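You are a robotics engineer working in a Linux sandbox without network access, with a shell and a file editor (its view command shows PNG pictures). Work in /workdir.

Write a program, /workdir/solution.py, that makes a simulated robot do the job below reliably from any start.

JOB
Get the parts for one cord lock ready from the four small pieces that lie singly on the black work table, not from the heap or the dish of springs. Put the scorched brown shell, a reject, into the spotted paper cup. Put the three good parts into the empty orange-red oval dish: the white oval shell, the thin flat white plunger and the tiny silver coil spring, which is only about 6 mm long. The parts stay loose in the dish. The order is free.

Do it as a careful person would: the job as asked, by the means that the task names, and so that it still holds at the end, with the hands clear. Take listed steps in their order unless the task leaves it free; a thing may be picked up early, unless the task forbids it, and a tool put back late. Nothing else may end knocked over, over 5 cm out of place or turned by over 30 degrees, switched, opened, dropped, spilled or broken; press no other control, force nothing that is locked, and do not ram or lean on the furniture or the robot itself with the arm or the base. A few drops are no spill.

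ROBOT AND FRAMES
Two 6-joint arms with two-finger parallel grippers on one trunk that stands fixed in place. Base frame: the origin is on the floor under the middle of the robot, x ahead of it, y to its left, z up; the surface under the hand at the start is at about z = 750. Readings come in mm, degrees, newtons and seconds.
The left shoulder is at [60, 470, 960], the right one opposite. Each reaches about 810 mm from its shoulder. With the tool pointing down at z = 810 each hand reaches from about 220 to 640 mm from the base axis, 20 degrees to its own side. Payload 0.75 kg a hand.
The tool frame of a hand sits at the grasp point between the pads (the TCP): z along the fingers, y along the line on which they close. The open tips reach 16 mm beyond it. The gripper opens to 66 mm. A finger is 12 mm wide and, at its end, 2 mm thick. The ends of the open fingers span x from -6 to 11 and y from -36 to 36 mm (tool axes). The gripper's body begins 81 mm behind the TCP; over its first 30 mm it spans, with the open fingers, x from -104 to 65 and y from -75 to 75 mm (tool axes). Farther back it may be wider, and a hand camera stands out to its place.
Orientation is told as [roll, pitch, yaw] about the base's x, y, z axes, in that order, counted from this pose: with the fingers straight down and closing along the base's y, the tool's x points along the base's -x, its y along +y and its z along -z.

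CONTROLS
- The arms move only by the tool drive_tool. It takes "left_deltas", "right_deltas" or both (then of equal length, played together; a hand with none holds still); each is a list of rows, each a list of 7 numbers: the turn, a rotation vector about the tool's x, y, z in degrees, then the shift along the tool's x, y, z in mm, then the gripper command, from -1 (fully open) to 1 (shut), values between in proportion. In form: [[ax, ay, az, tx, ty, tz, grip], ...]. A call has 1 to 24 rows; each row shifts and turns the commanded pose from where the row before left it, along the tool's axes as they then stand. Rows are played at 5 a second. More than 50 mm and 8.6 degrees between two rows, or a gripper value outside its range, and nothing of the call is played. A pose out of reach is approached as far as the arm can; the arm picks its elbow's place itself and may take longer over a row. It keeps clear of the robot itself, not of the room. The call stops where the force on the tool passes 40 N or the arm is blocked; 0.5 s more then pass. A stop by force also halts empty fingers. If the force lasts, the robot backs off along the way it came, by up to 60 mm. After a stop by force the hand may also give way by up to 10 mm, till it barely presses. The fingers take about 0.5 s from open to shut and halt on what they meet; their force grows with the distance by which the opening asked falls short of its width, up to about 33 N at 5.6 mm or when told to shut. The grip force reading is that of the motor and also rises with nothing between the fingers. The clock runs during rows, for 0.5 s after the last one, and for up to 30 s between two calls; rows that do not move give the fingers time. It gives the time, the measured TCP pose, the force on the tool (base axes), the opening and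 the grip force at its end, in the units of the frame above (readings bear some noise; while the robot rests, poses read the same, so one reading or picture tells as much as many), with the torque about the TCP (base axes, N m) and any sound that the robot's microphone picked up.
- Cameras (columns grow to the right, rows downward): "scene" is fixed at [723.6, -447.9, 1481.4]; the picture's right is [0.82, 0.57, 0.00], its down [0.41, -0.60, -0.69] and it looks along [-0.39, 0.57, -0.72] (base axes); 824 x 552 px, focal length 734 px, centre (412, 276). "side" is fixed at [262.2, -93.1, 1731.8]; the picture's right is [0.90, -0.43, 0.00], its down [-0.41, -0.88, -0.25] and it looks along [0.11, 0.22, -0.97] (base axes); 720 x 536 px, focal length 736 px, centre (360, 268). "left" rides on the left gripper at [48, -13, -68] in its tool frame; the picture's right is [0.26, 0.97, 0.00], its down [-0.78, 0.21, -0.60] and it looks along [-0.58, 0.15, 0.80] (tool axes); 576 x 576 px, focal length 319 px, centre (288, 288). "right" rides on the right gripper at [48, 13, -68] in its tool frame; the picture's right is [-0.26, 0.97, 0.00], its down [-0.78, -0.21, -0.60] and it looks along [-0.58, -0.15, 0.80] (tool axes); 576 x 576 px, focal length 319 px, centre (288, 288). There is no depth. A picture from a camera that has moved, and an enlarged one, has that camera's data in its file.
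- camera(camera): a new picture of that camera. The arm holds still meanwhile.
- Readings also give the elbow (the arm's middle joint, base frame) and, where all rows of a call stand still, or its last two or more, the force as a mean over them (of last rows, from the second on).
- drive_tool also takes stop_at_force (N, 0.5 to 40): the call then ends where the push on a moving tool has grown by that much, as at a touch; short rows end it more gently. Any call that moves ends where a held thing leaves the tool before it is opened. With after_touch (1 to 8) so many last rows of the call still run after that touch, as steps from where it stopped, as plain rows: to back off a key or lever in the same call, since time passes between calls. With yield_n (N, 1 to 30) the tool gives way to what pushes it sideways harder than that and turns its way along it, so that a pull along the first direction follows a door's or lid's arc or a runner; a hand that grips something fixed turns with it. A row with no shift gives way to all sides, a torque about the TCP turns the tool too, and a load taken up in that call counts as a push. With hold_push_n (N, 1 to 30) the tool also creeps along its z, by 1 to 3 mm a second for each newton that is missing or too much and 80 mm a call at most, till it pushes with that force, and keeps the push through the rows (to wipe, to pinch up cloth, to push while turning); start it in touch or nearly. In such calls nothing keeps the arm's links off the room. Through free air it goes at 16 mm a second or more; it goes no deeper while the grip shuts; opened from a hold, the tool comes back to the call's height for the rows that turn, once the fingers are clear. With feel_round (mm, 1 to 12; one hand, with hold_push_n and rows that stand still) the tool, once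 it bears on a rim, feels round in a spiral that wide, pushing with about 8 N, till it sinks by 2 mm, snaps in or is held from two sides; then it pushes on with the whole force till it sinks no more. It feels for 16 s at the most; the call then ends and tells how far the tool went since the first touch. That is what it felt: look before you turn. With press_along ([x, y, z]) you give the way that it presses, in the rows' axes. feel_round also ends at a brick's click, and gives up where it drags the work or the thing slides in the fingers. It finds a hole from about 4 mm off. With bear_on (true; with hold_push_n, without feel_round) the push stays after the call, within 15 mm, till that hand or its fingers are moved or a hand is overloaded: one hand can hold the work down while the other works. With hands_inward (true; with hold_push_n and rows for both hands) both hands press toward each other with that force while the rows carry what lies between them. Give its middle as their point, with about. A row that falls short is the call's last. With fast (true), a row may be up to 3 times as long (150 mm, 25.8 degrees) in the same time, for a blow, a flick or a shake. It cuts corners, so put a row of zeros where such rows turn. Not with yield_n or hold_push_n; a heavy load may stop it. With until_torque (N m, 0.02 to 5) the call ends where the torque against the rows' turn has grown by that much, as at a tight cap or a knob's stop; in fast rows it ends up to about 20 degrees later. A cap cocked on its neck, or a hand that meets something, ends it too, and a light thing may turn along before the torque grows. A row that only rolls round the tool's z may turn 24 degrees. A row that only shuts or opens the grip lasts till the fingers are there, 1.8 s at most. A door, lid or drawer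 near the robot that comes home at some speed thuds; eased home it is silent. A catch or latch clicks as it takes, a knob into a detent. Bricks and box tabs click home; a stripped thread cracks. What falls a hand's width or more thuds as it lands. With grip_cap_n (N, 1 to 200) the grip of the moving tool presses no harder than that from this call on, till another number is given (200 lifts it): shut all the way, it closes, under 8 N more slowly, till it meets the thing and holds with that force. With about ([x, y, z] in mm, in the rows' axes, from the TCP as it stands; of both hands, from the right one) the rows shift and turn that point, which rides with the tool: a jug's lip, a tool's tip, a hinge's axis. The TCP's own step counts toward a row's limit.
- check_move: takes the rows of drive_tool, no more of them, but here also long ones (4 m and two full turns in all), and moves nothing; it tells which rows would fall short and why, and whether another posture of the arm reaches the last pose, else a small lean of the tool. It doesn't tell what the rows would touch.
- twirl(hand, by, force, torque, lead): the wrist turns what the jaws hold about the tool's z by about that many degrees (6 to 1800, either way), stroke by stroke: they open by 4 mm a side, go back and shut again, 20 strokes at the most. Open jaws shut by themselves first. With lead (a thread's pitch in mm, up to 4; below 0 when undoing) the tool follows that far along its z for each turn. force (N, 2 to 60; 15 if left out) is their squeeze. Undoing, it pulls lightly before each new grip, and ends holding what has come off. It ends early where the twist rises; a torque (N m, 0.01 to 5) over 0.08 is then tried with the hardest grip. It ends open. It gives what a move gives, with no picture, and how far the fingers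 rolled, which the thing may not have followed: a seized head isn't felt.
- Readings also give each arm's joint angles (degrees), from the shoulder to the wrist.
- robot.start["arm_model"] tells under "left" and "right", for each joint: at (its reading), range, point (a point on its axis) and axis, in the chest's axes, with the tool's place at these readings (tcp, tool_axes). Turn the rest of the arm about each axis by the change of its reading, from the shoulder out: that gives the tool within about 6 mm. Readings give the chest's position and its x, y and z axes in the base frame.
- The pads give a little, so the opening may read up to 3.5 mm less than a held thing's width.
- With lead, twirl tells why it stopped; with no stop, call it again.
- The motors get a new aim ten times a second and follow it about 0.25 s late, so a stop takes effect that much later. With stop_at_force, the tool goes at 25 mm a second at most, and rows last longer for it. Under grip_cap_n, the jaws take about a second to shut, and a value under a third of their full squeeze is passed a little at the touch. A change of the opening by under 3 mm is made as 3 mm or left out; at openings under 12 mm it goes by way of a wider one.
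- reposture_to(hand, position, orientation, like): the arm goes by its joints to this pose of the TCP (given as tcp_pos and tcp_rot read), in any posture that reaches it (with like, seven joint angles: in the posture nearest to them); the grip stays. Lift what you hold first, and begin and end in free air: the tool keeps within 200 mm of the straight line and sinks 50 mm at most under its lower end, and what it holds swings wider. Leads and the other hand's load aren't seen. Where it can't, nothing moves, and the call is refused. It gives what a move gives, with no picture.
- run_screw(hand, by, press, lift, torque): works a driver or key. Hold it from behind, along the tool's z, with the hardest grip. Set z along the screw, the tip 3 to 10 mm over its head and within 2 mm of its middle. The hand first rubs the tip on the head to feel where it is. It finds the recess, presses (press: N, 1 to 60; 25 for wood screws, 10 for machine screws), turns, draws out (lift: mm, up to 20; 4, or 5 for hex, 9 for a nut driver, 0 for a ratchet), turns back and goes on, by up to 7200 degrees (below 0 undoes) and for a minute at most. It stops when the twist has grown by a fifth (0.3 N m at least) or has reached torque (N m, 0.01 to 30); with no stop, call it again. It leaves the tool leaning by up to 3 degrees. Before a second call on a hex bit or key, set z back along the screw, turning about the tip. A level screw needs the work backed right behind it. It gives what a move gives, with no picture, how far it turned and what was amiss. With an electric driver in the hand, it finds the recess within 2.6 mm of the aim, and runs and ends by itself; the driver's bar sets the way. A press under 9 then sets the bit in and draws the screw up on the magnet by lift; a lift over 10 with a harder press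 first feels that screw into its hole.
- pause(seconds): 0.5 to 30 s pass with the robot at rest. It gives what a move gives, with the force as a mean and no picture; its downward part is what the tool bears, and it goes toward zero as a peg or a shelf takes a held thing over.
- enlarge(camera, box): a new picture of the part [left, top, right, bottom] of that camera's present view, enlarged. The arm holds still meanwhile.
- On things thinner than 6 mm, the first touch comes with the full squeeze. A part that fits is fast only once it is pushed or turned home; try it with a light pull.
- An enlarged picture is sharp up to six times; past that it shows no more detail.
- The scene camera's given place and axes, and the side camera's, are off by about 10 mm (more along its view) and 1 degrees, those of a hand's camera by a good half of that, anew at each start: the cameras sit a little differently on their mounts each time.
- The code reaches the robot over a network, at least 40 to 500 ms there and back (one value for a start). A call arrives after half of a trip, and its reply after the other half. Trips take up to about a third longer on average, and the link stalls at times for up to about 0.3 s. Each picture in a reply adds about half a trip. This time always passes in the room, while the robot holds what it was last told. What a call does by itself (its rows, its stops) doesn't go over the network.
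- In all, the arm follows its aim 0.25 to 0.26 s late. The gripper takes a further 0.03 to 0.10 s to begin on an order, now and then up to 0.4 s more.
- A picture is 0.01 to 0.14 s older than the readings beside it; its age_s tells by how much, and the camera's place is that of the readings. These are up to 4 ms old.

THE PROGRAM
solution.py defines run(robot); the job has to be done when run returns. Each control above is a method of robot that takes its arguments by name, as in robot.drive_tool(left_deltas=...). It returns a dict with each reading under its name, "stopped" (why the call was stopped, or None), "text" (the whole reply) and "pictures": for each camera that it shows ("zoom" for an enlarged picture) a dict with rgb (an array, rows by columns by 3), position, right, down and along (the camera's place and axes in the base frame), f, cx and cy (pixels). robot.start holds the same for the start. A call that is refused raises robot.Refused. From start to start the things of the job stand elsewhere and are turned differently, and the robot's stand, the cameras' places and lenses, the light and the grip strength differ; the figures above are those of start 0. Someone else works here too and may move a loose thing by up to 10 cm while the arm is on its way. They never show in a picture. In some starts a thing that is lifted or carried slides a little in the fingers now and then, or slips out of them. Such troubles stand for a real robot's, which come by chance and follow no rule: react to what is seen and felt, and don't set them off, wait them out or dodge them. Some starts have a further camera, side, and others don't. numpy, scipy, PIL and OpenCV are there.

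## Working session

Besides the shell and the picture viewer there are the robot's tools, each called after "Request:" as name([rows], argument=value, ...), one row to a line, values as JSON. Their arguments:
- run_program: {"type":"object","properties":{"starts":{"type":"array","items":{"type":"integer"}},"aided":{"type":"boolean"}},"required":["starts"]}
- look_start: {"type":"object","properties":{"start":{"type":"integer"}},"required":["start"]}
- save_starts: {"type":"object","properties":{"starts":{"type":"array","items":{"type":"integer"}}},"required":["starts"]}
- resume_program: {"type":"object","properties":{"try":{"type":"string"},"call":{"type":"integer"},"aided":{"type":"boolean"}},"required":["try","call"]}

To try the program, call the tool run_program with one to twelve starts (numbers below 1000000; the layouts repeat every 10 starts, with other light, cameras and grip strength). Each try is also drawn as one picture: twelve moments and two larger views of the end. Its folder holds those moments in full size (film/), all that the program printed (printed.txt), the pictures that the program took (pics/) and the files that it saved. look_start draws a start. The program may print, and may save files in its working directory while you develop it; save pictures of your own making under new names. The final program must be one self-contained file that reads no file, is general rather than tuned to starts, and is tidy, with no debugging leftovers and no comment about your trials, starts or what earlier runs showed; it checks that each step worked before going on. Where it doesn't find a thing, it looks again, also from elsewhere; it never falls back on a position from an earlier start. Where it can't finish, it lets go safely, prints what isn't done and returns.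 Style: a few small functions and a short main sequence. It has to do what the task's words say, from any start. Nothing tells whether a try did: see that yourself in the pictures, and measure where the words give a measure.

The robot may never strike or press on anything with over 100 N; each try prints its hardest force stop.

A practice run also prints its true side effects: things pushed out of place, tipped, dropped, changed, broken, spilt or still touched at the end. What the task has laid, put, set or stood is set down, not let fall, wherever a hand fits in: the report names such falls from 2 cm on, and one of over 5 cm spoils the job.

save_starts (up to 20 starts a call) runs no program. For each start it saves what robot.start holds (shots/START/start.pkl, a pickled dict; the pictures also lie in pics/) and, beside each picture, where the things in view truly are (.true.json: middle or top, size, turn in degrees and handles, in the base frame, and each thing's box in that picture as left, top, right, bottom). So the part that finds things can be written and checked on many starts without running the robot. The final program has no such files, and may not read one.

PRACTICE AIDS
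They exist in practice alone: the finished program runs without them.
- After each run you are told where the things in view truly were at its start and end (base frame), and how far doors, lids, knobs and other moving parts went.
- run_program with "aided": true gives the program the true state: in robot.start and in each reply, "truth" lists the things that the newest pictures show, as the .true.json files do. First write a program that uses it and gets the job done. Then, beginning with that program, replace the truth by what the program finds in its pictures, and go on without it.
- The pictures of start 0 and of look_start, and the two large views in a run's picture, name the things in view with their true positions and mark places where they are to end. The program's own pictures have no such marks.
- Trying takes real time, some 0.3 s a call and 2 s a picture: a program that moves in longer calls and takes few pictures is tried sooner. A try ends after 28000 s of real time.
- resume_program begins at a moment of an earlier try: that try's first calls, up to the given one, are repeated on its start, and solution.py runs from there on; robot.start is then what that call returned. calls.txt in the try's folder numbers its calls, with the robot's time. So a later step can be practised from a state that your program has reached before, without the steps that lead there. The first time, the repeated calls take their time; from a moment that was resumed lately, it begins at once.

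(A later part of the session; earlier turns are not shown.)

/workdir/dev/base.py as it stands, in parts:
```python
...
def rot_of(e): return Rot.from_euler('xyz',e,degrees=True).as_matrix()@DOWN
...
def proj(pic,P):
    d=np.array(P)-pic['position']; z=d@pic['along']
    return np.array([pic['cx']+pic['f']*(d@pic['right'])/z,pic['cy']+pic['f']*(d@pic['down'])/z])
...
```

Request:
run_program(starts=[6,0,5], aided=true)

```text
start 6: the program ran to its end; ended at 89 s after 99 calls; force stops 0; side effects: none; picture: runs/004_start6/film.png
truly, at the start (base frame, mm): scorched reject shell middle [500.0, 80.0, 754.0], turned 90.0 degrees; spotted paper cup middle [524.0, 179.0, 788.0], turned 141.0 degrees; cord lock shell middle [320.0, 170.0, 754.0], turned 180.0 degrees; orange dish middle [380.0, -20.0, 763.0], turned 90.0 degrees; cord lock plunger middle [240.0, -60.0, 752.0], turned 0.0 degrees; bench scale tare button middle [484.0, -135.0, 769.0], slid to -0.0 (shut 0.0, open 2.0); bench scale middle [570.0, -80.0, 759.0], turned -90.0 degrees; parts scoop middle [548.0, -212.0, 771.0], turned 180.0 degrees; work lamp middle [730.0, 61.0, 978.0], turned 0.0 degrees
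truly, at the end (base frame, mm): scorched reject shell middle [500.0, 80.0, 754.0], turned 90.0 degrees; spotted paper cup middle [524.0, 179.0, 788.0], turned 141.0 degrees; cord lock shell middle [320.0, 170.0, 754.0], turned 180.0 degrees; orange dish middle [380.0, -20.0, 763.0], turned 90.0 degrees; cord lock plunger middle [240.0, -60.0, 752.0], turned 0.0 degrees; work lamp middle [730.0, 61.0, 978.0], turned 0.0 degrees; bench scale middle [570.0, -80.0, 759.0], turned -90.0 degrees; bench scale tare button middle [484.0, -135.0, 769.0], slid to -0.0 (shut 0.0, open 2.0); work lamp switch middle [777.0, 133.0, 772.0], slid to -0.0 (shut 0.0, open 2.0); spring stock bag middle [522.0, -395.0, 761.0]; parts scoop middle [548.0, -212.0, 771.0], turned 180.0 degrees; shell stock bag middle [519.0, -502.0, 766.0]; clear cup middle [655.0, -415.0, 785.0], turned 90.0 degrees; plastic tub middle [555.0, -600.0, 793.0], turned 90.0 degrees; purple cord bag middle [726.0, -267.0, 785.0]; long lilac cord middle [726.0, -264.0, 782.0]
truly, parts that move: bench scale tare button slides from 0 (shut) to 2 (open) mm: -0 at the start, -0 to -0 on the way, -0 at the end; work lamp switch slides from 0 (shut) to 2 (open) mm: -0 at the start, -0 to -0 on the way, -0 at the end
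6  0.2] err [ 3.9 -3.5  6. ] f [ 2.3 -3.1  5.5] w 40.0 0.0 None []
down t 71.8 cmd [320. 170. 760.] [0. 0. 0.] got [323.9 166.6 765.9] [-0.6 -0.6  0.1] err [ 3.9 -3.4  5.9] f [ 0.8 -2.1  5.4] w 40.0 0.0 None []
down t 72.6 cmd [320. 170. 756.] [0. 0. 0.] got [324.  166.4 765.5] [-0.7 -0.7  0.2] err [ 4.  -3.6  9.5] f [ 2.5 -3.  16.8] w 40.6 1.5 None []
down t 73.3 cmd [320. 170. 752.] [0. 0. 0.] got [324.2 166.1 765.5] [-0.8 -0.8  0.3] err [ 4.2 -3.9 13.5] f [-2.5  0.9 24.5] w 41.2 2.9 None []
 t 75.2 cmd [320. 170. 926.] [0. 0. 0.] got [318.2 171.3 915.7] [1.  0.9 0. ] err [ -1.8   1.3 -10.3] f [-1.3  0.3 -8.3] w 40.0 0.1 None []
 t 77.4 cmd [500.  80. 926.] [  0.1  -1.  -45. ] got [497.8  81.  926.9] [ -0.   -0.9 -43.8] err [-2.2  1.   0.9] f [-8.2  6.2 -0.4] w 66.0 0.1 None []
 t 78.7 cmd [525. 120. 896.] [  0.1  -1.  -45. ] got [519.2 122.8 876.5] [ -0.2   1.2 -44.1] err [ -5.8   2.8 -19.5] f [ 29.9 -22.4   0.3] w 66.0 0.0 None []
 t 80.2 cmd [500.  80. 856.] [  0.1  -1.  -45. ] got [498.5  82.8 860.5] [  0.   -0.9 -44.1] err [-1.5  2.8  4.5] f [-6.   5.6  2.6] w 66.0 0.0 None []
 t 81.5 cmd [500.  80. 796.] [  0.1  -1.  -45. ] got [499.5  82.1 800.8] [ -0.   -1.4 -44.1] err [-0.5  2.1  4.8] f [ 6.2 -4.7  4.7] w 40.0 0.1 None []
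down t 82.4 cmd [500.  80. 776.] [  0.1  -1.  -45. ] got [499.3  82.1 781.8] [ -0.   -1.4 -44.1] err [-0.7  2.1  5.8] f [ 6.4 -4.4  4.4] w 40.0 0.0 None []
down t 83.2 cmd [500.  80. 772.] [  0.1  -1.  -45. ] got [499.   82.3 777. ] [ -0.1  -1.2 -44.1] err [-1.   2.3  5. ] f [0.8 0.8 4.4] w 40.0 0.0 None []
down t 83.9 cmd [500.  80. 768.] [  0.1  -1.  -45. ] got [498.8  82.2 773.7] [ -0.1  -1.2 -44.1] err [-1.2  2.2  5.7] f [-0.3  0.1  5.9] w 40.0 0.1 None []
down t 84.7 cmd [500.  80. 764.] [  0.1  -1.  -45. ] got [498.9  82.2 768.8] [ -0.1  -1.3 -44.1] err [-1.1  2.2  4.8] f [0.6 0.2 4.7] w 40.0 0.0 None []
down t 85.5 cmd [500.  80. 760.] [  0.1  -1.  -45. ] got [498.7  82.3 765.9] [ -0.1  -1.2 -44.1] err [-1.3  2.3  5.9] f [-1.8  1.5  6.7] w 40.0 0.1 None []
down t 86.2 cmd [500.  80. 756.] [  0.1  -1.  -45. ] got [498.8  82.3 765.9] [ -0.1  -1.2 -44. ] err [-1.2  2.3  9.9] f [-17.6  16.8   9.5] w 40.0 0.2 None []
down t 87.0 cmd [500.  80. 752.] [  0.1  -1.  -45. ] got [499.   82.3 765.8] [ -0.1  -1.3 -43.8] err [-1.   2.3 13.8] f [-19.9  18.4  12.7] w 40.0 0.3 None []
 t 88.8 cmd [500.  80. 926.] [  0.1  -1.  -45. ] got [496.7  83.3 924.6] [ -0.1  -0.8 -44.2] err [-3.3  3.3 -1.4] f [-17.7  15.7  -3.2] w 40.0 0.0 None []

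start 0: the program ran to its end; ended at 94 s after 96 calls; force stops 0; side effects: none; picture: runs/004_start0/film.png
truly, at the start (base frame, mm): scorched reject shell middle [550.0, 30.0, 754.0], turned 90.0 degrees; spotted paper cup middle [600.0, 116.0, 788.0], turned -15.0 degrees; cord lock shell middle [370.0, 120.0, 754.0], turned 180.0 degrees; orange dish middle [426.0, -56.0, 763.0], turned -89.0 degrees; cord lock plunger middle [290.0, -110.0, 752.0], turned 0.0 degrees; bench scale tare button middle [534.0, -185.0, 769.0], slid to -0.0 (shut 0.0, open 2.0); bench scale middle [620.0, -130.0, 759.0], turned -90.0 degrees; parts scoop middle [598.0, -262.0, 771.0], turned 180.0 degrees
truly, at the end (base frame, mm): scorched reject shell middle [550.0, 30.0, 754.0], turned 90.0 degrees; spotted paper cup middle [600.0, 116.0, 788.0], turned -15.0 degrees; cord lock shell middle [370.0, 120.0, 754.0], turned 180.0 degrees; orange dish middle [426.0, -56.0, 763.0], turned -89.0 degrees; cord lock plunger middle [290.0, -112.0, 752.0], turned -3.0 degrees; bench scale middle [620.0, -130.0, 759.0], turned -90.0 degrees; work lamp middle [780.0, 11.0, 978.0], turned 0.0 degrees; bench scale tare button middle [534.0, -185.0, 769.0], slid to -0.0 (shut 0.0, open 2.0); work lamp switch middle [827.0, 83.0, 772.0], slid to -0.0 (shut 0.0, open 2.0); parts scoop middle [598.0, -262.0, 771.0], turned 180.0 degrees; spring stock bag middle [572.0, -445.0, 761.0]; shell stock bag middle [569.0, -552.0, 766.0]; long lilac cord middle [776.0, -314.0, 782.0]; purple cord bag middle [776.0, -317.0, 785.0]; long lilac cord middle [774.0, -317.0, 778.0]; long lilac cord middle [776.0, -315.0, 776.0]
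truly, parts that move: bench scale tare button slides from 0 (shut) to 2 (open) mm: -0 at the start, -0 to -0 on the way, -0 at the end; work lamp switch slides from 0 (shut) to 2 (open) mm: -0 at the start, -0 to -0 on the way, -0 at the end
] f [-6.6  8.   9.2] w 40.3 0.5 None []
down t 75.0 cmd [370. 120. 760.] [0. 0. 0.] got [370.5 119.2 766.1] [-0.3 -0.3  0. ] err [ 0.5 -0.8  6.1] f [-11.6  12.7  16.7] w 40.6 1.8 None []
down t 75.8 cmd [370. 120. 756.] [0. 0. 0.] got [370.6 119.  766.1] [-0.4 -0.3  0. ] err [ 0.6 -1.  10.1] f [-9.8  9.4 20.6] w 40.9 3.0 None []
down t 76.6 cmd [370. 120. 752.] [0. 0. 0.] got [370.6 118.7 766.3] [-0.5 -0.3  0. ] err [ 0.6 -1.3 14.3] f [-6.6  6.8 29.9] w 41.5 5.5 None []
 t 78.7 cmd [370. 120. 926.] [0. 0. 0.] got [366.  122.8 903.6] [ 1.3  1.3 -0.1] err [ -4.    2.8 -22.4] f [-1.8  0.4 -9.3] w 40.0 0.1 None []
 t 81.1 cmd [550.  30. 926.] [  1.2 -22.  -45.2] got [546.3  32.5 924.3] [  0.9 -22.1 -44.8] err [-3.7  2.5 -1.7] f [-27.6  24.7  -5.9] w 66.1 0.1 None []
 t 82.6 cmd [575.  70. 896.] [  1.2 -22.  -45.2] got [571.3  70.4 875.5] [  0.6 -20.7 -44.7] err [ -3.7   0.4 -20.5] f [ 23.1 -18.3   2.1] w 66.1 0.1 None []
 t 84.3 cmd [550.  30. 856.] [  1.2 -22.  -45.2] got [549.4  34.3 855.6] [  0.7 -22.1 -44.9] err [-0.6  4.3 -0.4] f [-8.6  9.6  3.5] w 66.1 0.0 None []
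 t 85.7 cmd [550.  30. 796.] [  1.2 -22.  -45.2] got [550.   28.5 797.9] [  1.  -22.5 -45. ] err [ 0.  -1.5  1.9] f [ 7.2 -4.4  4.8] w 40.0 0.1 None []
down t 86.8 cmd [550.  30. 776.] [  1.2 -22.  -45.2] got [548.8  29.3 775. ] [  0.9 -21.9 -45. ] err [-1.2 -0.7 -1. ] f [-12.1  12.1   5.5] w 40.0 0.0 None []
down t 87.6 cmd [550.  30. 772.] [  1.2 -22.  -45.2] got [548.8  29.3 771.2] [  0.9 -21.9 -45. ] err [-1.2 -0.7 -0.8] f [-8.   8.   4.9] w 40.0 0.0 None []
down t 88.4 cmd [550.  30. 768.] [  1.2 -22.  -45.2] got [548.8  28.9 768. ] [  0.9 -21.9 -45. ] err [-1.2 -1.1  0. ] f [-24.2  23.4   7.9] w 40.0 0.1 None []
down t 89.2 cmd [550.  30. 764.] [  1.2 -22.  -45.2] got [549.6  28.3 767.8] [  1.  -22.2 -45. ] err [-0.4 -1.7  3.8] f [-8.4  9.4  9.8] w 40.0 0.1 None []
down t 90.1 cmd [550.  30. 760.] [  1.2 -22.  -45.2] got [550.1  27.8 767.8] [  1.  -22.4 -45. ] err [ 0.1 -2.2  7.8] f [-20.8  19.   12.4] w 40.0 0.0 None []
down t 90.9 cmd [550.  30. 756.] [  1.2 -22.  -45.2] got [551.2  27.  767.8] [  1.  -22.7 -45.1] err [ 1.2 -3.  11.8] f [-20.7  17.9  14. ] w 40.0 0.1 None []
down t 91.7 cmd [550.  30. 752.] [  1.2 -22.  -45.2] got [551.8  26.4 767.8] [  1.  -22.9 -45.1] err [ 1.8 -3.6 15.8] f [-22.5  19.8  16.4] w 40.0 0.1 None []
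 t 93.8 cmd [550.  30. 926.] [  1.2 -22.  -45.2] got [551.5  30.9 904. ] [  0.9 -20.6 -45. ] err [  1.5   0.9 -22. ] f [-10.4   7.1  -5.1] w 40.0 0.1 None []

start 5: the program ran to its end; ended at 88 s after 99 calls; force stops 0; side effects: none; picture: runs/004_start5/film.png
truly, at the start (base frame, mm): scorched reject shell middle [500.0, 130.0, 754.0], turned 90.0 degrees; spotted paper cup middle [544.0, 250.0, 788.0], turned 152.0 degrees; cord lock shell middle [320.0, 220.0, 754.0], turned -180.0 degrees; orange dish middle [364.0, 36.0, 763.0], turned 90.0 degrees; cord lock plunger middle [240.0, -10.0, 752.0], turned 0.0 degrees; bench scale tare button middle [484.0, -85.0, 769.0], slid to -0.0 (shut 0.0, open 2.0); bench scale middle [570.0, -30.0, 759.0], turned -90.0 degrees; parts scoop middle [548.0, -162.0, 771.0], turned -180.0 degrees
truly, at the end (base frame, mm): scorched reject shell middle [500.0, 130.0, 754.0], turned 90.0 degrees; spotted paper cup middle [544.0, 250.0, 788.0], turned 152.0 degrees; cord lock shell middle [320.0, 220.0, 754.0], turned -180.0 degrees; orange dish middle [364.0, 36.0, 763.0], turned 90.0 degrees; cord lock plunger middle [240.0, -10.0, 752.0], turned 0.0 degrees; bench scale middle [570.0, -30.0, 759.0], turned -90.0 degrees; work lamp middle [730.0, 111.0, 978.0], turned 0.0 degrees; bench scale tare button middle [484.0, -85.0, 769.0], slid to -0.0 (shut 0.0, open 2.0); work lamp switch middle [777.0, 183.0, 772.0], slid to -0.0 (shut 0.0, open 2.0); spring stock bag middle [522.0, -345.0, 761.0]; parts scoop middle [548.0, -162.0, 771.0], turned -180.0 degrees; shell stock bag middle [519.0, -451.0, 766.0]; plastic tub middle [555.0, -550.0, 793.0], turned 90.0 degrees; clear cup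 middle [655.0, -365.0, 785.0], turned 90.0 degrees; long lilac cord middle [726.0, -214.0, 782.0]; purple cord bag middle [726.0, -217.0, 785.0]
truly, parts that move: bench scale tare button slides from 0 (shut) to 2 (open) mm: -0 at the start, -0 to -0 on the way, -0 at the end; work lamp switch slides from 0 (shut) to 2 (open) mm: -0 at the start, -0 to -0 on the way, -0 at the end
 764.] [0. 0. 0.] got [324.1 218.1 769.5] [-0.3 -0.6  0.2] err [ 4.1 -1.9  5.5] f [ 3.4 -1.5  5.9] w 39.6 0.0 None []
down t 71.2 cmd [320. 220. 760.] [0. 0. 0.] got [324.2 217.9 766.3] [-0.3 -0.7  0.2] err [ 4.2 -2.1  6.3] f [1.3 0.1 9.3] w 39.2 0.1 None []
down t 71.9 cmd [320. 220. 756.] [0. 0. 0.] got [324.4 217.8 766.1] [-0.4 -0.7  0. ] err [ 4.4 -2.2 10.1] f [-4.6  5.3 17.3] w 38.9 0.0 None []
down t 72.7 cmd [320. 220. 752.] [0. 0. 0.] got [324.7 217.4 766. ] [-0.5 -0.8 -0.4] err [ 4.7 -2.6 14. ] f [-4.2  4.2 26.9] w 38.5 0.1 None []
 t 74.5 cmd [320. 220. 926.] [0. 0. 0.] got [318.4 221.1 915.5] [1.  0.9 0. ] err [ -1.6   1.1 -10.5] f [-0.6 -0.3 -8.5] w 39.6 0.0 None []
 t 76.7 cmd [500. 130. 926.] [  0.   0. -45.] got [497.5 130.5 927.7] [ -0.1   0.  -44.9] err [-2.5  0.5  1.7] f [-22.8  16.8  -5.2] w 65.5 0.0 None []
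 t 78.0 cmd [525. 170. 896.] [  0.   0. -45.] got [525.5 170.3 898.3] [ -0.2  -0.3 -44.9] err [0.5 0.3 2.3] f [ 6.4 -4.7  5.1] w 65.5 0.2 None []
 t 79.5 cmd [500. 130. 856.] [  0.   0. -45.] got [502.4 131.  859.4] [ -0.1  -0.3 -44.9] err [2.4 1.  3.4] f [ 2.2 -2.1  5.6] w 65.5 0.1 None []
 t 80.7 cmd [500. 130. 796.] [  0.   0. -45.] got [503.3 129.8 800.2] [ -0.1  -0.2 -44.9] err [ 3.3 -0.2  4.2] f [ 4.9 -4.1  5.1] w 39.6 0.0 None []
down t 81.6 cmd [500. 130. 776.] [  0.   0. -45.] got [503.3 130.  781.8] [ -0.1  -0.1 -44.8] err [3.3 0.  5.8] f [ 4.3 -3.7  3.3] w 39.6 0.0 None []
down t 82.3 cmd [500. 130. 772.] [  0.   0. -45.] got [503.2 129.3 777.4] [ -0.1  -0.2 -44.9] err [ 3.2 -0.7  5.4] f [ 3.9 -2.4  4.5] w 39.6 0.0 None []
down t 83.1 cmd [500. 130. 768.] [  0.   0. -45.] got [503.  129.6 773.6] [ -0.1  -0.2 -44.9] err [ 3.  -0.4  5.6] f [ 5.1 -3.7  5.1] w 39.6 0.0 None []
down t 83.9 cmd [500. 130. 764.] [  0.   0. -45.] got [502.9 129.3 769.3] [ -0.1  -0.1 -44.9] err [ 2.9 -0.7  5.3] f [ 4.8 -2.8  4.7] w 39.6 0.0 None []
down t 84.7 cmd [500. 130. 760.] [  0.   0. -45.] got [502.7 129.5 766.6] [ -0.1  -0.2 -44.9] err [ 2.7 -0.5  6.6] f [ 5.2 -3.4  7.4] w 39.6 0.0 None []
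down t 85.4 cmd [500. 130. 756.] [  0.   0. -45.] got [502.8 129.5 766.4] [ -0.1  -0.2 -45. ] err [ 2.8 -0.5 10.4] f [ 3.9 -2.5 12.5] w 39.6 0.1 None []
down t 86.2 cmd [500. 130. 752.] [  0.   0. -45.] got [503.  129.5 766.3] [ -0.1  -0.3 -45.1] err [ 3.  -0.5 14.3] f [-1.5  3.6 17.3] w 39.2 0.1 None []
 t 88.1 cmd [500. 130. 926.] [  0.   0. -45.] got [497.8 131.7 903.6] [ -0.4   2.5 -45. ] err [ -2.2   1.7 -22.4] f [-1.2  1.7 -8.6] w 39.6 0.0 None []
```

```bash
cd /workdir; cat > dev/fit1.py <<'E'
import pickle, sys, numpy as np
sys.path.insert(0,'dev')
from base import *
from scipy.optimize import least_squares
np.set_printoptions(precision=2,suppress=True,linewidth=200)
def fk(model,q):
    R=np.eye(3); t=np.zeros(3)
    for i in range(7):
        ax=np.array(model['axis'][i]); pt=np.array(model['point'][i])
        if not ax.any(): continue
        Q=Rot.from_rotvec(ax/np.linalg.norm(ax)*(q[i]-model['at'][i]),degrees=True).as_matrix()
        t=t+R@(pt-Q@pt); R=R@Q
    return R@np.array(model['tcp'])+t+[0,0,960], R@np.array(model['tool_axes']).T
if __name__=='__main__':
  for s in (6,0,5):
    L,M,T=pickle.load(open(f'runs/004_start{s}/log.pkl','rb')); M=M['left']
    obs=[]
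    for tag,h,cp,cR,g,r in L:
        if h!='left': continue
        if not tag.startswith('pic'): last=r; continue
        if 'left_tcp_pos' in r: last=r
        pic=list(r['pictures'].values())[0]
        if pic['f']>400: continue
        p,R=np.array(last['left_tcp_pos']),rot_of(last['left_tcp_rot'])
        fp,fR=fk(M,last['left_joint angles'])
        C=np.array([pic['right'],pic['down'],pic['along']]).T
        for t in r['truth']:
            if 'box' in t or 'boxes' in t:
                if not any(k in t['name'] for k in ('reject','lock','small spring','button','switch')): continue
                b=t['box']
                if min(b)<=0 or max(b)>=575 or 'touch' in tag: continue
                if b[1]>190 and not 200<b[0]<330: continue
                obs.append((tag,np.array(last['left_joint angles']),p,R,fp,fR,R.T@(pic['position']-p),R.T@C,np.array(t['centre']),np.array([b[0]+b[2],b[1]+b[3]])/2))
    print(s,len(obs),[k for k in r][:6],'fk-read',np.abs([o[4]-o[2] for o in obs]).max(0), 'mount',np.mean([o[6] for o in obs],0),np.std([o[6] for o in obs],0))
    def res(x,mode):
        out=[]
        for tag,q,p,R,fp,fR,cm,Cm,P,u in obs:
            if mode!='mount':
                p2,R2=fk(M,q+np.insert(x[6:12],2,0)); p=p+p2-fp; R=R2@fR.T@R
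            if mode=='base': p=p+x[12:15]
            c=p+R@(cm+x[:3]); C=R@Rot.from_rotvec(x[3:6],degrees=True).as_matrix()@Cm
            d=C.T@(P-c); out+=list(288+319.2*d[:2]/d[2]-u)
        return np.r_[out,x*0.02]
    for mode in ('mount','joints','base'):
        f=least_squares(res,np.zeros(15),args=(mode,),loss='soft_l1')
        e=f.fun[:-15]; print(mode,f.x,'med',np.median(np.abs(e)).round(2),'rms',e.std().round(2))
E
python3 dev/fit1.py
```

```text
Traceback (most recent call last):
  File "/workdir/dev/fit1.py", line 34, in <module>
    print(s,len(obs),[k for k in r][:6],'fk-read',np.abs([o[4]-o[2] for o in obs]).max(0), 'mount',np.mean([o[6] for o in obs],0),np.std([o[6] for o in obs],0))
                                                  ~~~~~~~~~~~~~~~~~~~~~~~~~~~~~~~~~~~~^^^
ValueError: zero-size array to reduction operation maximum which has no identity
```

```bash
cd /workdir; python3 -c "
import pickle
L,M,T=pickle.load(open('runs/004_start6/log.pkl','rb'))
r=[l[-1] for l in L if l[0]=='pic:survey'][0]
print({k:v for k,v in r.items() if k not in('pictures',)})
"|cut -c1-1500; ls runs/004_start6/pics | head -20|tr '\n' ' '
```

```text
{'stopped': None, 'text': 'taken', 'taken': '', 'truth': [{'name': 'scorched reject shell', 'centre': [500.0, 80.0, 754.0], 'size': [23.0, 7.0, 17.0], 'yaw': 90.0, 'tilt': 90, 'foot_top_z': [750.0, 757.0]}, {'name': 'spotted paper cup', 'centre': [524.0, 179.0, 788.0], 'size': [72.0, 70.0, 75.0], 'yaw': 141.0, 'tilt': 0, 'foot_top_z': [750.0, 825.0]}, {'name': 'cord lock shell', 'centre': [320.0, 170.0, 754.0], 'size': [24.0, 7.0, 17.0], 'yaw': 180.0, 'tilt': 90, 'foot_top_z': [750.0, 757.0]}, {'name': 'orange dish', 'centre': [380.0, -20.0, 763.0], 'size': [234.0, 138.0, 27.0], 'yaw': 90.0, 'tilt': 0, 'foot_top_z': [750.0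, 777.0]}, {'name': 'cord lock plunger', 'centre': [240.0, -60.0, 752.0], 'size': [16.0, 3.0, 16.0], 'yaw': 0.0, 'tilt': 90, 'foot_top_z': [750.0, 753.0]}, {'name': 'small spring', 'centre': [238.0, 50.0, 751.0], 'size': [3.0, 3.0, 6.0], 'yaw': 90.0, 'tilt': 90, 'foot_top_z': [749.0, 753.0]}, {'name': 'spring stock bag', 'centre': [522.0, -395.0, 761.0], 'corners': [[455.0, -353.0, 765.0], [462.0, -446.0, 765.0], [588.0, -437.0, 765.0], [581.0, -344.0, 765.0]], 'top_z': 772.0}, {'name': 'bench scale tare button', 'centre': [484.0, -135.0, 769.0], 'handles': [[484.0, -135.0, 771.0]], 'moves': 'slides', 'axis': [0.0, 0.0, -1.0], 'now': -0.0, 'shut_open': [0.0, 2.0]}, {'name': 'parts scoop', 'centre': [548.0, -212.0, 771.0], 'size': [219.0, 75.0, 41.0], 'yaw': 180.0, 'tilt': 0, 'foot_top_z': [750.0, 791.0], 'handles': [[483.0, -213.0, 775.0]]}, {'name': 'shell 
000_left.json 000_left.png 000_right.json 000_right.png 000_scene.json 000_scene.png 000_side.json 000_side.png 005_zoom.json 005_zoom.png 007_zoom.json 007_zoom.png 009_zoom.json 009_zoom.png 013_left.json 013_left.png 015_left.json 015_left.png 018_left.json 018_left.png 
```

```bash
cd /workdir; cat > dev/sheet.py <<'E'
import sys,cv2,numpy as np,glob,os
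def sheet(files,n,size,out='pics/v.png'):
    ims=[]
    for f in files:
        im=cv2.imread(f) if isinstance(f,str) else f
        k=size/max(im.shape[:2]); im=cv2.resize(im,None,fx=k,fy=k,interpolation=cv2.INTER_AREA)
        im=np.pad(im,((0,size-im.shape[0]),(0,size-im.shape[1]),(0,0)))
        if isinstance(f,str): cv2.putText(im,os.path.basename(f)[:-4],(3,size-5),0,0.45,(0,255,255),1)
        ims.append(im)
    while len(ims)%n: ims.append(ims[0]*0)
    cv2.imwrite(out,np.vstack([np.hstack(ims[i:i+n]) for i in range(0,len(ims),n)]))
if __name__=='__main__': sheet(sys.argv[3:],int(sys.argv[1]),int(sys.argv[2]))
E
python3 dev/sheet.py 7 280 $(ls runs/004_start0/pics/*.png | grep -v 000_)
```

```text
(no output)
```

View /workdir/pics/v.png

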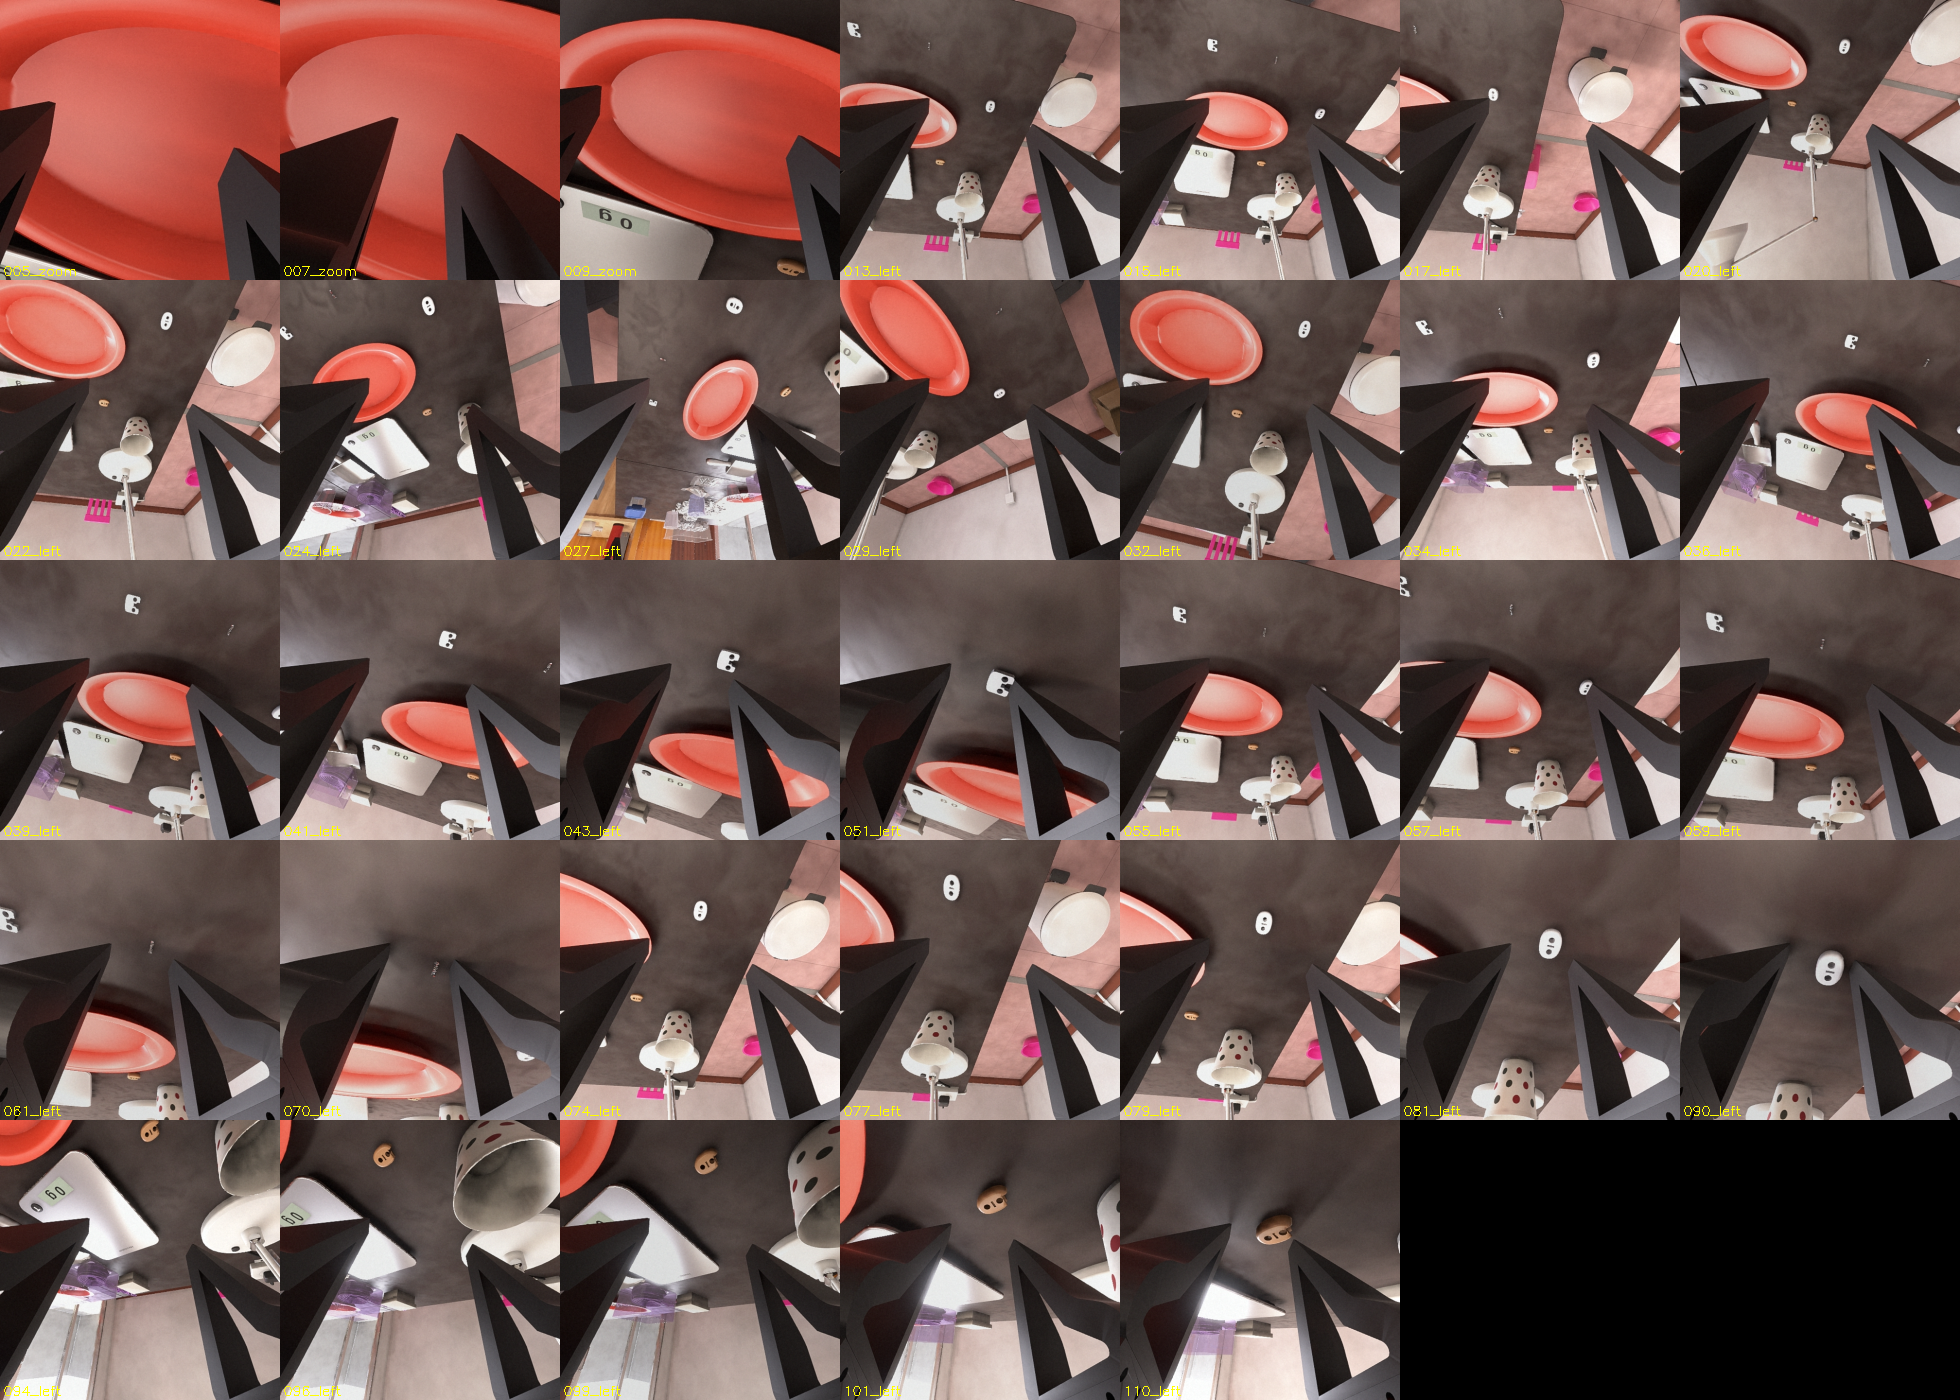

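```bash
cd /workdir; cat > dev/fit2.py <<'E'
import pickle, sys, numpy as np
sys.path.insert(0,'dev')
from base import *
from fit1 import fk
from scipy.optimize import least_squares
from scipy import ndimage as ndi
np.set_printoptions(precision=2,suppress=True,linewidth=200)
def rect(pic,rgb,c,half,res,z):
    n=int(2*half/res); g=(np.arange(n)-n/2+.5)*res
    X,Y=np.meshgrid(c[0]+g,c[1]+g,indexing='ij')
    d=np.stack([X,Y,X*0+z],-1)-pic['position']; zz=d@pic['along']
    u=pic['cx']-.5+pic['f']*(d@pic['right'])/zz; v=pic['cy']-.5+pic['f']*(d@pic['down'])/zz
    ok=(zz>0)&(u>0)&(v>0)&(u<rgb.shape[1]-1)&(v<rgb.shape[0]-1)
    return cv2.remap(rgb,u.astype('f4'),v.astype('f4'),cv2.INTER_LINEAR),ok,X,Y
def find(pic,rgb,P,kind):
    im,ok,X,Y=rect(pic,rgb,P,60,.4,P[2])
    if ok.mean()<.2: return
    V=im.max(2).astype('f4'); bg=cv2.medianBlur(im.max(2),121).astype('f4')
    m=ndi.binary_fill_holes((V>bg*1.5+15)&ok)
    lab,n=ndi.label(m)
    for i in range(1,n+1):
        b=lab==i; a=b.sum()*.16
        if not (150<a<650) or (ndi.binary_dilation(b,iterations=8)&~ok).any(): continue
        pts=np.c_[X[b],Y[b]].astype('f4'); (c,(w,h),_)=cv2.minAreaRect(pts)
        if max(w,h)>32 or min(w,h)<(14 if kind=='p' else 15.5) or (kind!='p' and max(w,h)<22): continue
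        col=np.median(im[b],0); brown=(col[0]-col[2])/col[0]>.25
        if brown!=(kind=='r'): continue
        return proj(pic,[c[0],c[1],P[2]])
ALL={}
for s in (6,0,5):
    L,M,T=pickle.load(open(f'runs/004_start{s}/log.pkl','rb')); M=M['left']
    obs=[]
    for tag,h,cp,cR,g,r in L:
        if h!='left': continue
        if not tag.startswith('pic'): last=r; continue
        pic=list(r['pictures'].values())[0]
        if pic['f']>400 or ('touch' in tag and 'plunger' in tag): continue
        rgb=cv2.imdecode(pic['rgb'],1)
        p,R=np.array(last['left_tcp_pos']),rot_of(last['left_tcp_rot'])
        fp,fR=fk(M,last['left_joint angles'])
        C=np.array([pic['right'],pic['down'],pic['along']]).T
        for t in r['truth']:
            k={'scorched reject shell':'r','cord lock shell':'s','cord lock plunger':'p'}.get(t['name'])
            if not k: continue
            P=np.array(t['centre']); P[2]=751.5 if k=='p' else 753.5
            u=find(pic,rgb,P,k)
            if u is not None: obs.append((tag,np.array(last['left_joint angles']),p,R,fp,fR,R.T@(pic['position']-p),R.T@C,P,u))
    print(s,len(obs),'fk-read',np.abs([o[4]-o[2] for o in obs]).max(0), 'mount',np.median([o[6] for o in obs],0),np.std([o[6] for o in obs],0))
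    def res(x,mode):
        out=[]
        for tag,q,p,R,fp,fR,cm,Cm,P,u in obs:
            if mode in('joints','base','jrot'):
                p2,R2=fk(M,q+np.insert(x[6:12],2,0)); R=R2@fR.T@R
                if mode!='jrot': p=p+p2-fp
            if mode in('base','jrot','world'): p=p+x[12:15]
            if mode=='world': R=Rot.from_rotvec(x[6:9],degrees=True).as_matrix()@R
            c=p+R@(cm+x[:3]); C=R@Rot.from_rotvec(x[3:6],degrees=True).as_matrix()@Cm
            d=C.T@(P-c); out+=list(288+319.2*d[:2]/d[2]-u)
        return np.r_[out,x*0.05]
    for mode in ('mount','world','joints','base','jrot'):
        f=least_squares(res,np.zeros(15),args=(mode,),loss='soft_l1',x_scale=1,diff_step=None)
        e=f.fun[:-15]; print(mode,f.x,'med',np.median(np.abs(e)).round(2),'rms',e.std().round(2))
    ALL[s]=obs
pickle.dump(ALL,open('dev/obs.pkl','wb'))
E
python3 dev/fit2.py
```

```text
6 48 fk-read [0.57 0.47 0.66] mount [ 48.38 -12.63 -67.68] [0.24 0.39 0.21]
mount [-7.36  7.33  8.6   0.71  1.67  0.62  0.    0.    0.    0.    0.    0.    0.    0.    0.  ] med 1.43 rms 3.51
world [-2.91  6.03  7.81 -0.54 -1.04  3.88 -1.14  2.79  3.13  0.    0.   -0.    1.27  2.69 -3.01] med 0.94 rms 1.53
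joints [-5.85  2.84  9.04 -0.11 -0.3  -3.27 -0.79  0.48 -0.47  2.07  0.62 -5.26  0.    0.    0.  ] med 0.37 rms 0.79
base [-6.18  3.95 10.12 -0.19 -0.24 -1.13 -0.87  0.43 -0.51  2.09  0.54 -3.19 -1.42  0.7   0.63] med 0.37 rms 0.75
jrot [-3.1   6.13 10.   -0.22 -0.48  3.05 -0.72 -0.54 -0.52  2.5   1.65  0.94  1.59  2.04 -0.13] med 0.47 rms 1.12
0 38 fk-read [0.51 0.54 0.71] mount [ 46.95 -13.22 -67.67] [0.21 0.31 0.22]
mount [ 6.68 -1.34 -0.    0.35 -1.75  3.26  0.    0.    0.    0.    0.    0.    0.    0.    0.  ] med 1.93 rms 7.81
world [10.48  5.48 -4.59  1.23 -0.96  0.08  1.09 -1.12 -3.11  0.   -0.    0.    3.93 -9.46 -1.77] med 1.16 rms 7.07
joints [ 5.1  -2.85 -3.2   0.08 -0.12 -1.45  0.62 -0.05  0.26 -1.37 -1.37 -3.74  0.    0.    0.  ] med 0.52 rms 6.88
base [ 2.77  0.8  -2.64 -0.29  0.33  4.06  0.35  0.41 -0.05 -1.56 -1.79  1.63 -6.74  0.61  3.27] med 0.29 rms 6.86
jrot [-0.48 -4.99 -0.24 -1.25  1.03  3.13  1.14  0.09  0.09 -1.76 -3.15  1.49 -4.95  1.41  2.67] med 0.43 rms 6.91
5 44 fk-read [0.59 0.48 0.57] mount [ 47.41 -11.61 -67.71] [0.39 0.25 0.18]
mount [ 0.29 -8.91  0.8  -2.66 -1.39  0.49  0.    0.    0.    0.    0.    0.    0.    0.    0.  ] med 3.02 rms 5.07
world [-2.43 -8.99  9.08 -0.63  0.87 -3.21  2.2  -2.26 -3.64  0.   -0.    0.    1.11 -1.42 10.16] med 1.71 rms 2.53
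joints [ 0.72  1.6   2.21 -1.03  0.58 10.52  0.86 -0.38 -0.02 -2.66  0.21 11.83  0.    0.    0.  ] med 0.52 rms 0.93
base [-3.02 -1.79 -1.6  -0.52  0.76  1.86  0.68  0.4  -0.49 -2.97  0.5   3.14 -3.17 -4.46 -0.01] med 0.38 rms 0.65
jrot [-1.07  0.31  4.27 -0.8   0.68  7.63  1.3   0.18  0.17 -3.17 -0.06  9.62  0.25 -1.12  4.08] med 0.64 rms 1.21
```

```bash
cd /workdir; cat > dev/spr.py <<'E'
import pickle, sys, numpy as np
sys.path.insert(0,'dev')
from base import *
from fit1 import fk
from sheet import sheet
X={6:[-6.18,3.95,10.12,-0.19,-0.24,-1.13,-0.87,0.43,-0.51,2.09,0.54,-3.19,-1.42,0.7,0.63],0:[2.77,0.8,-2.64,-0.29,0.33,4.06,0.35,0.41,-0.05,-1.56,-1.79,1.63,-6.74,0.61,3.27],5:[-3.02,-1.79,-1.6,-0.52,0.76,1.86,0.68,0.4,-0.49,-2.97,0.5,3.14,-3.17,-4.46,-0.01]}
ims=[]
for s in (6,0,5):
    L,M,T=pickle.load(open(f'runs/004_start{s}/log.pkl','rb')); M=M['left']; x=np.array(X[s]); n=0
    for k,(tag,h,cp,cR,g,r) in enumerate(L):
        if h!='left': continue
        if not tag.startswith('pic'): last=r; continue
        pic=dict(list(r['pictures'].values())[0])
        if pic['f']>400 or not('spring' in tag or (tag=='pic:survey' and n<3)): continue
        n+=1
        rgb=cv2.imdecode(pic['rgb'],1); q=np.array(last['left_joint angles'])
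        p,R=np.array(last['left_tcp_pos']),rot_of(last['left_tcp_rot']); fp,fR=fk(M,q)
        cm,Cm=R.T@(pic['position']-p),R.T@np.array([pic['right'],pic['down'],pic['along']]).T
        p2,R2=fk(M,q+np.insert(x[6:12],2,0)); R=R2@fR.T@R; p=p+p2-fp+x[12:]
        c=p+R@(cm+x[:3]); C=R@Rot.from_rotvec(x[3:6],degrees=True).as_matrix()@Cm
        gg=(np.arange(240)-119.5)/8; XX,YY=np.meshgrid(T['spring'][0]+gg,T['spring'][1]+gg,indexing='ij')
        d=(np.stack([XX,YY,XX*0+751.5],-1)-c)@C; u=(287.5+319.2*d[...,:2]/d[...,2:]).astype('f4')
        ims.append(cv2.remap(rgb,u[...,0],u[...,1],cv2.INTER_CUBIC)[...,::-1].copy())
sheet(ims,8,240)
E
python3 dev/spr.py
```

```text
(no output)
```

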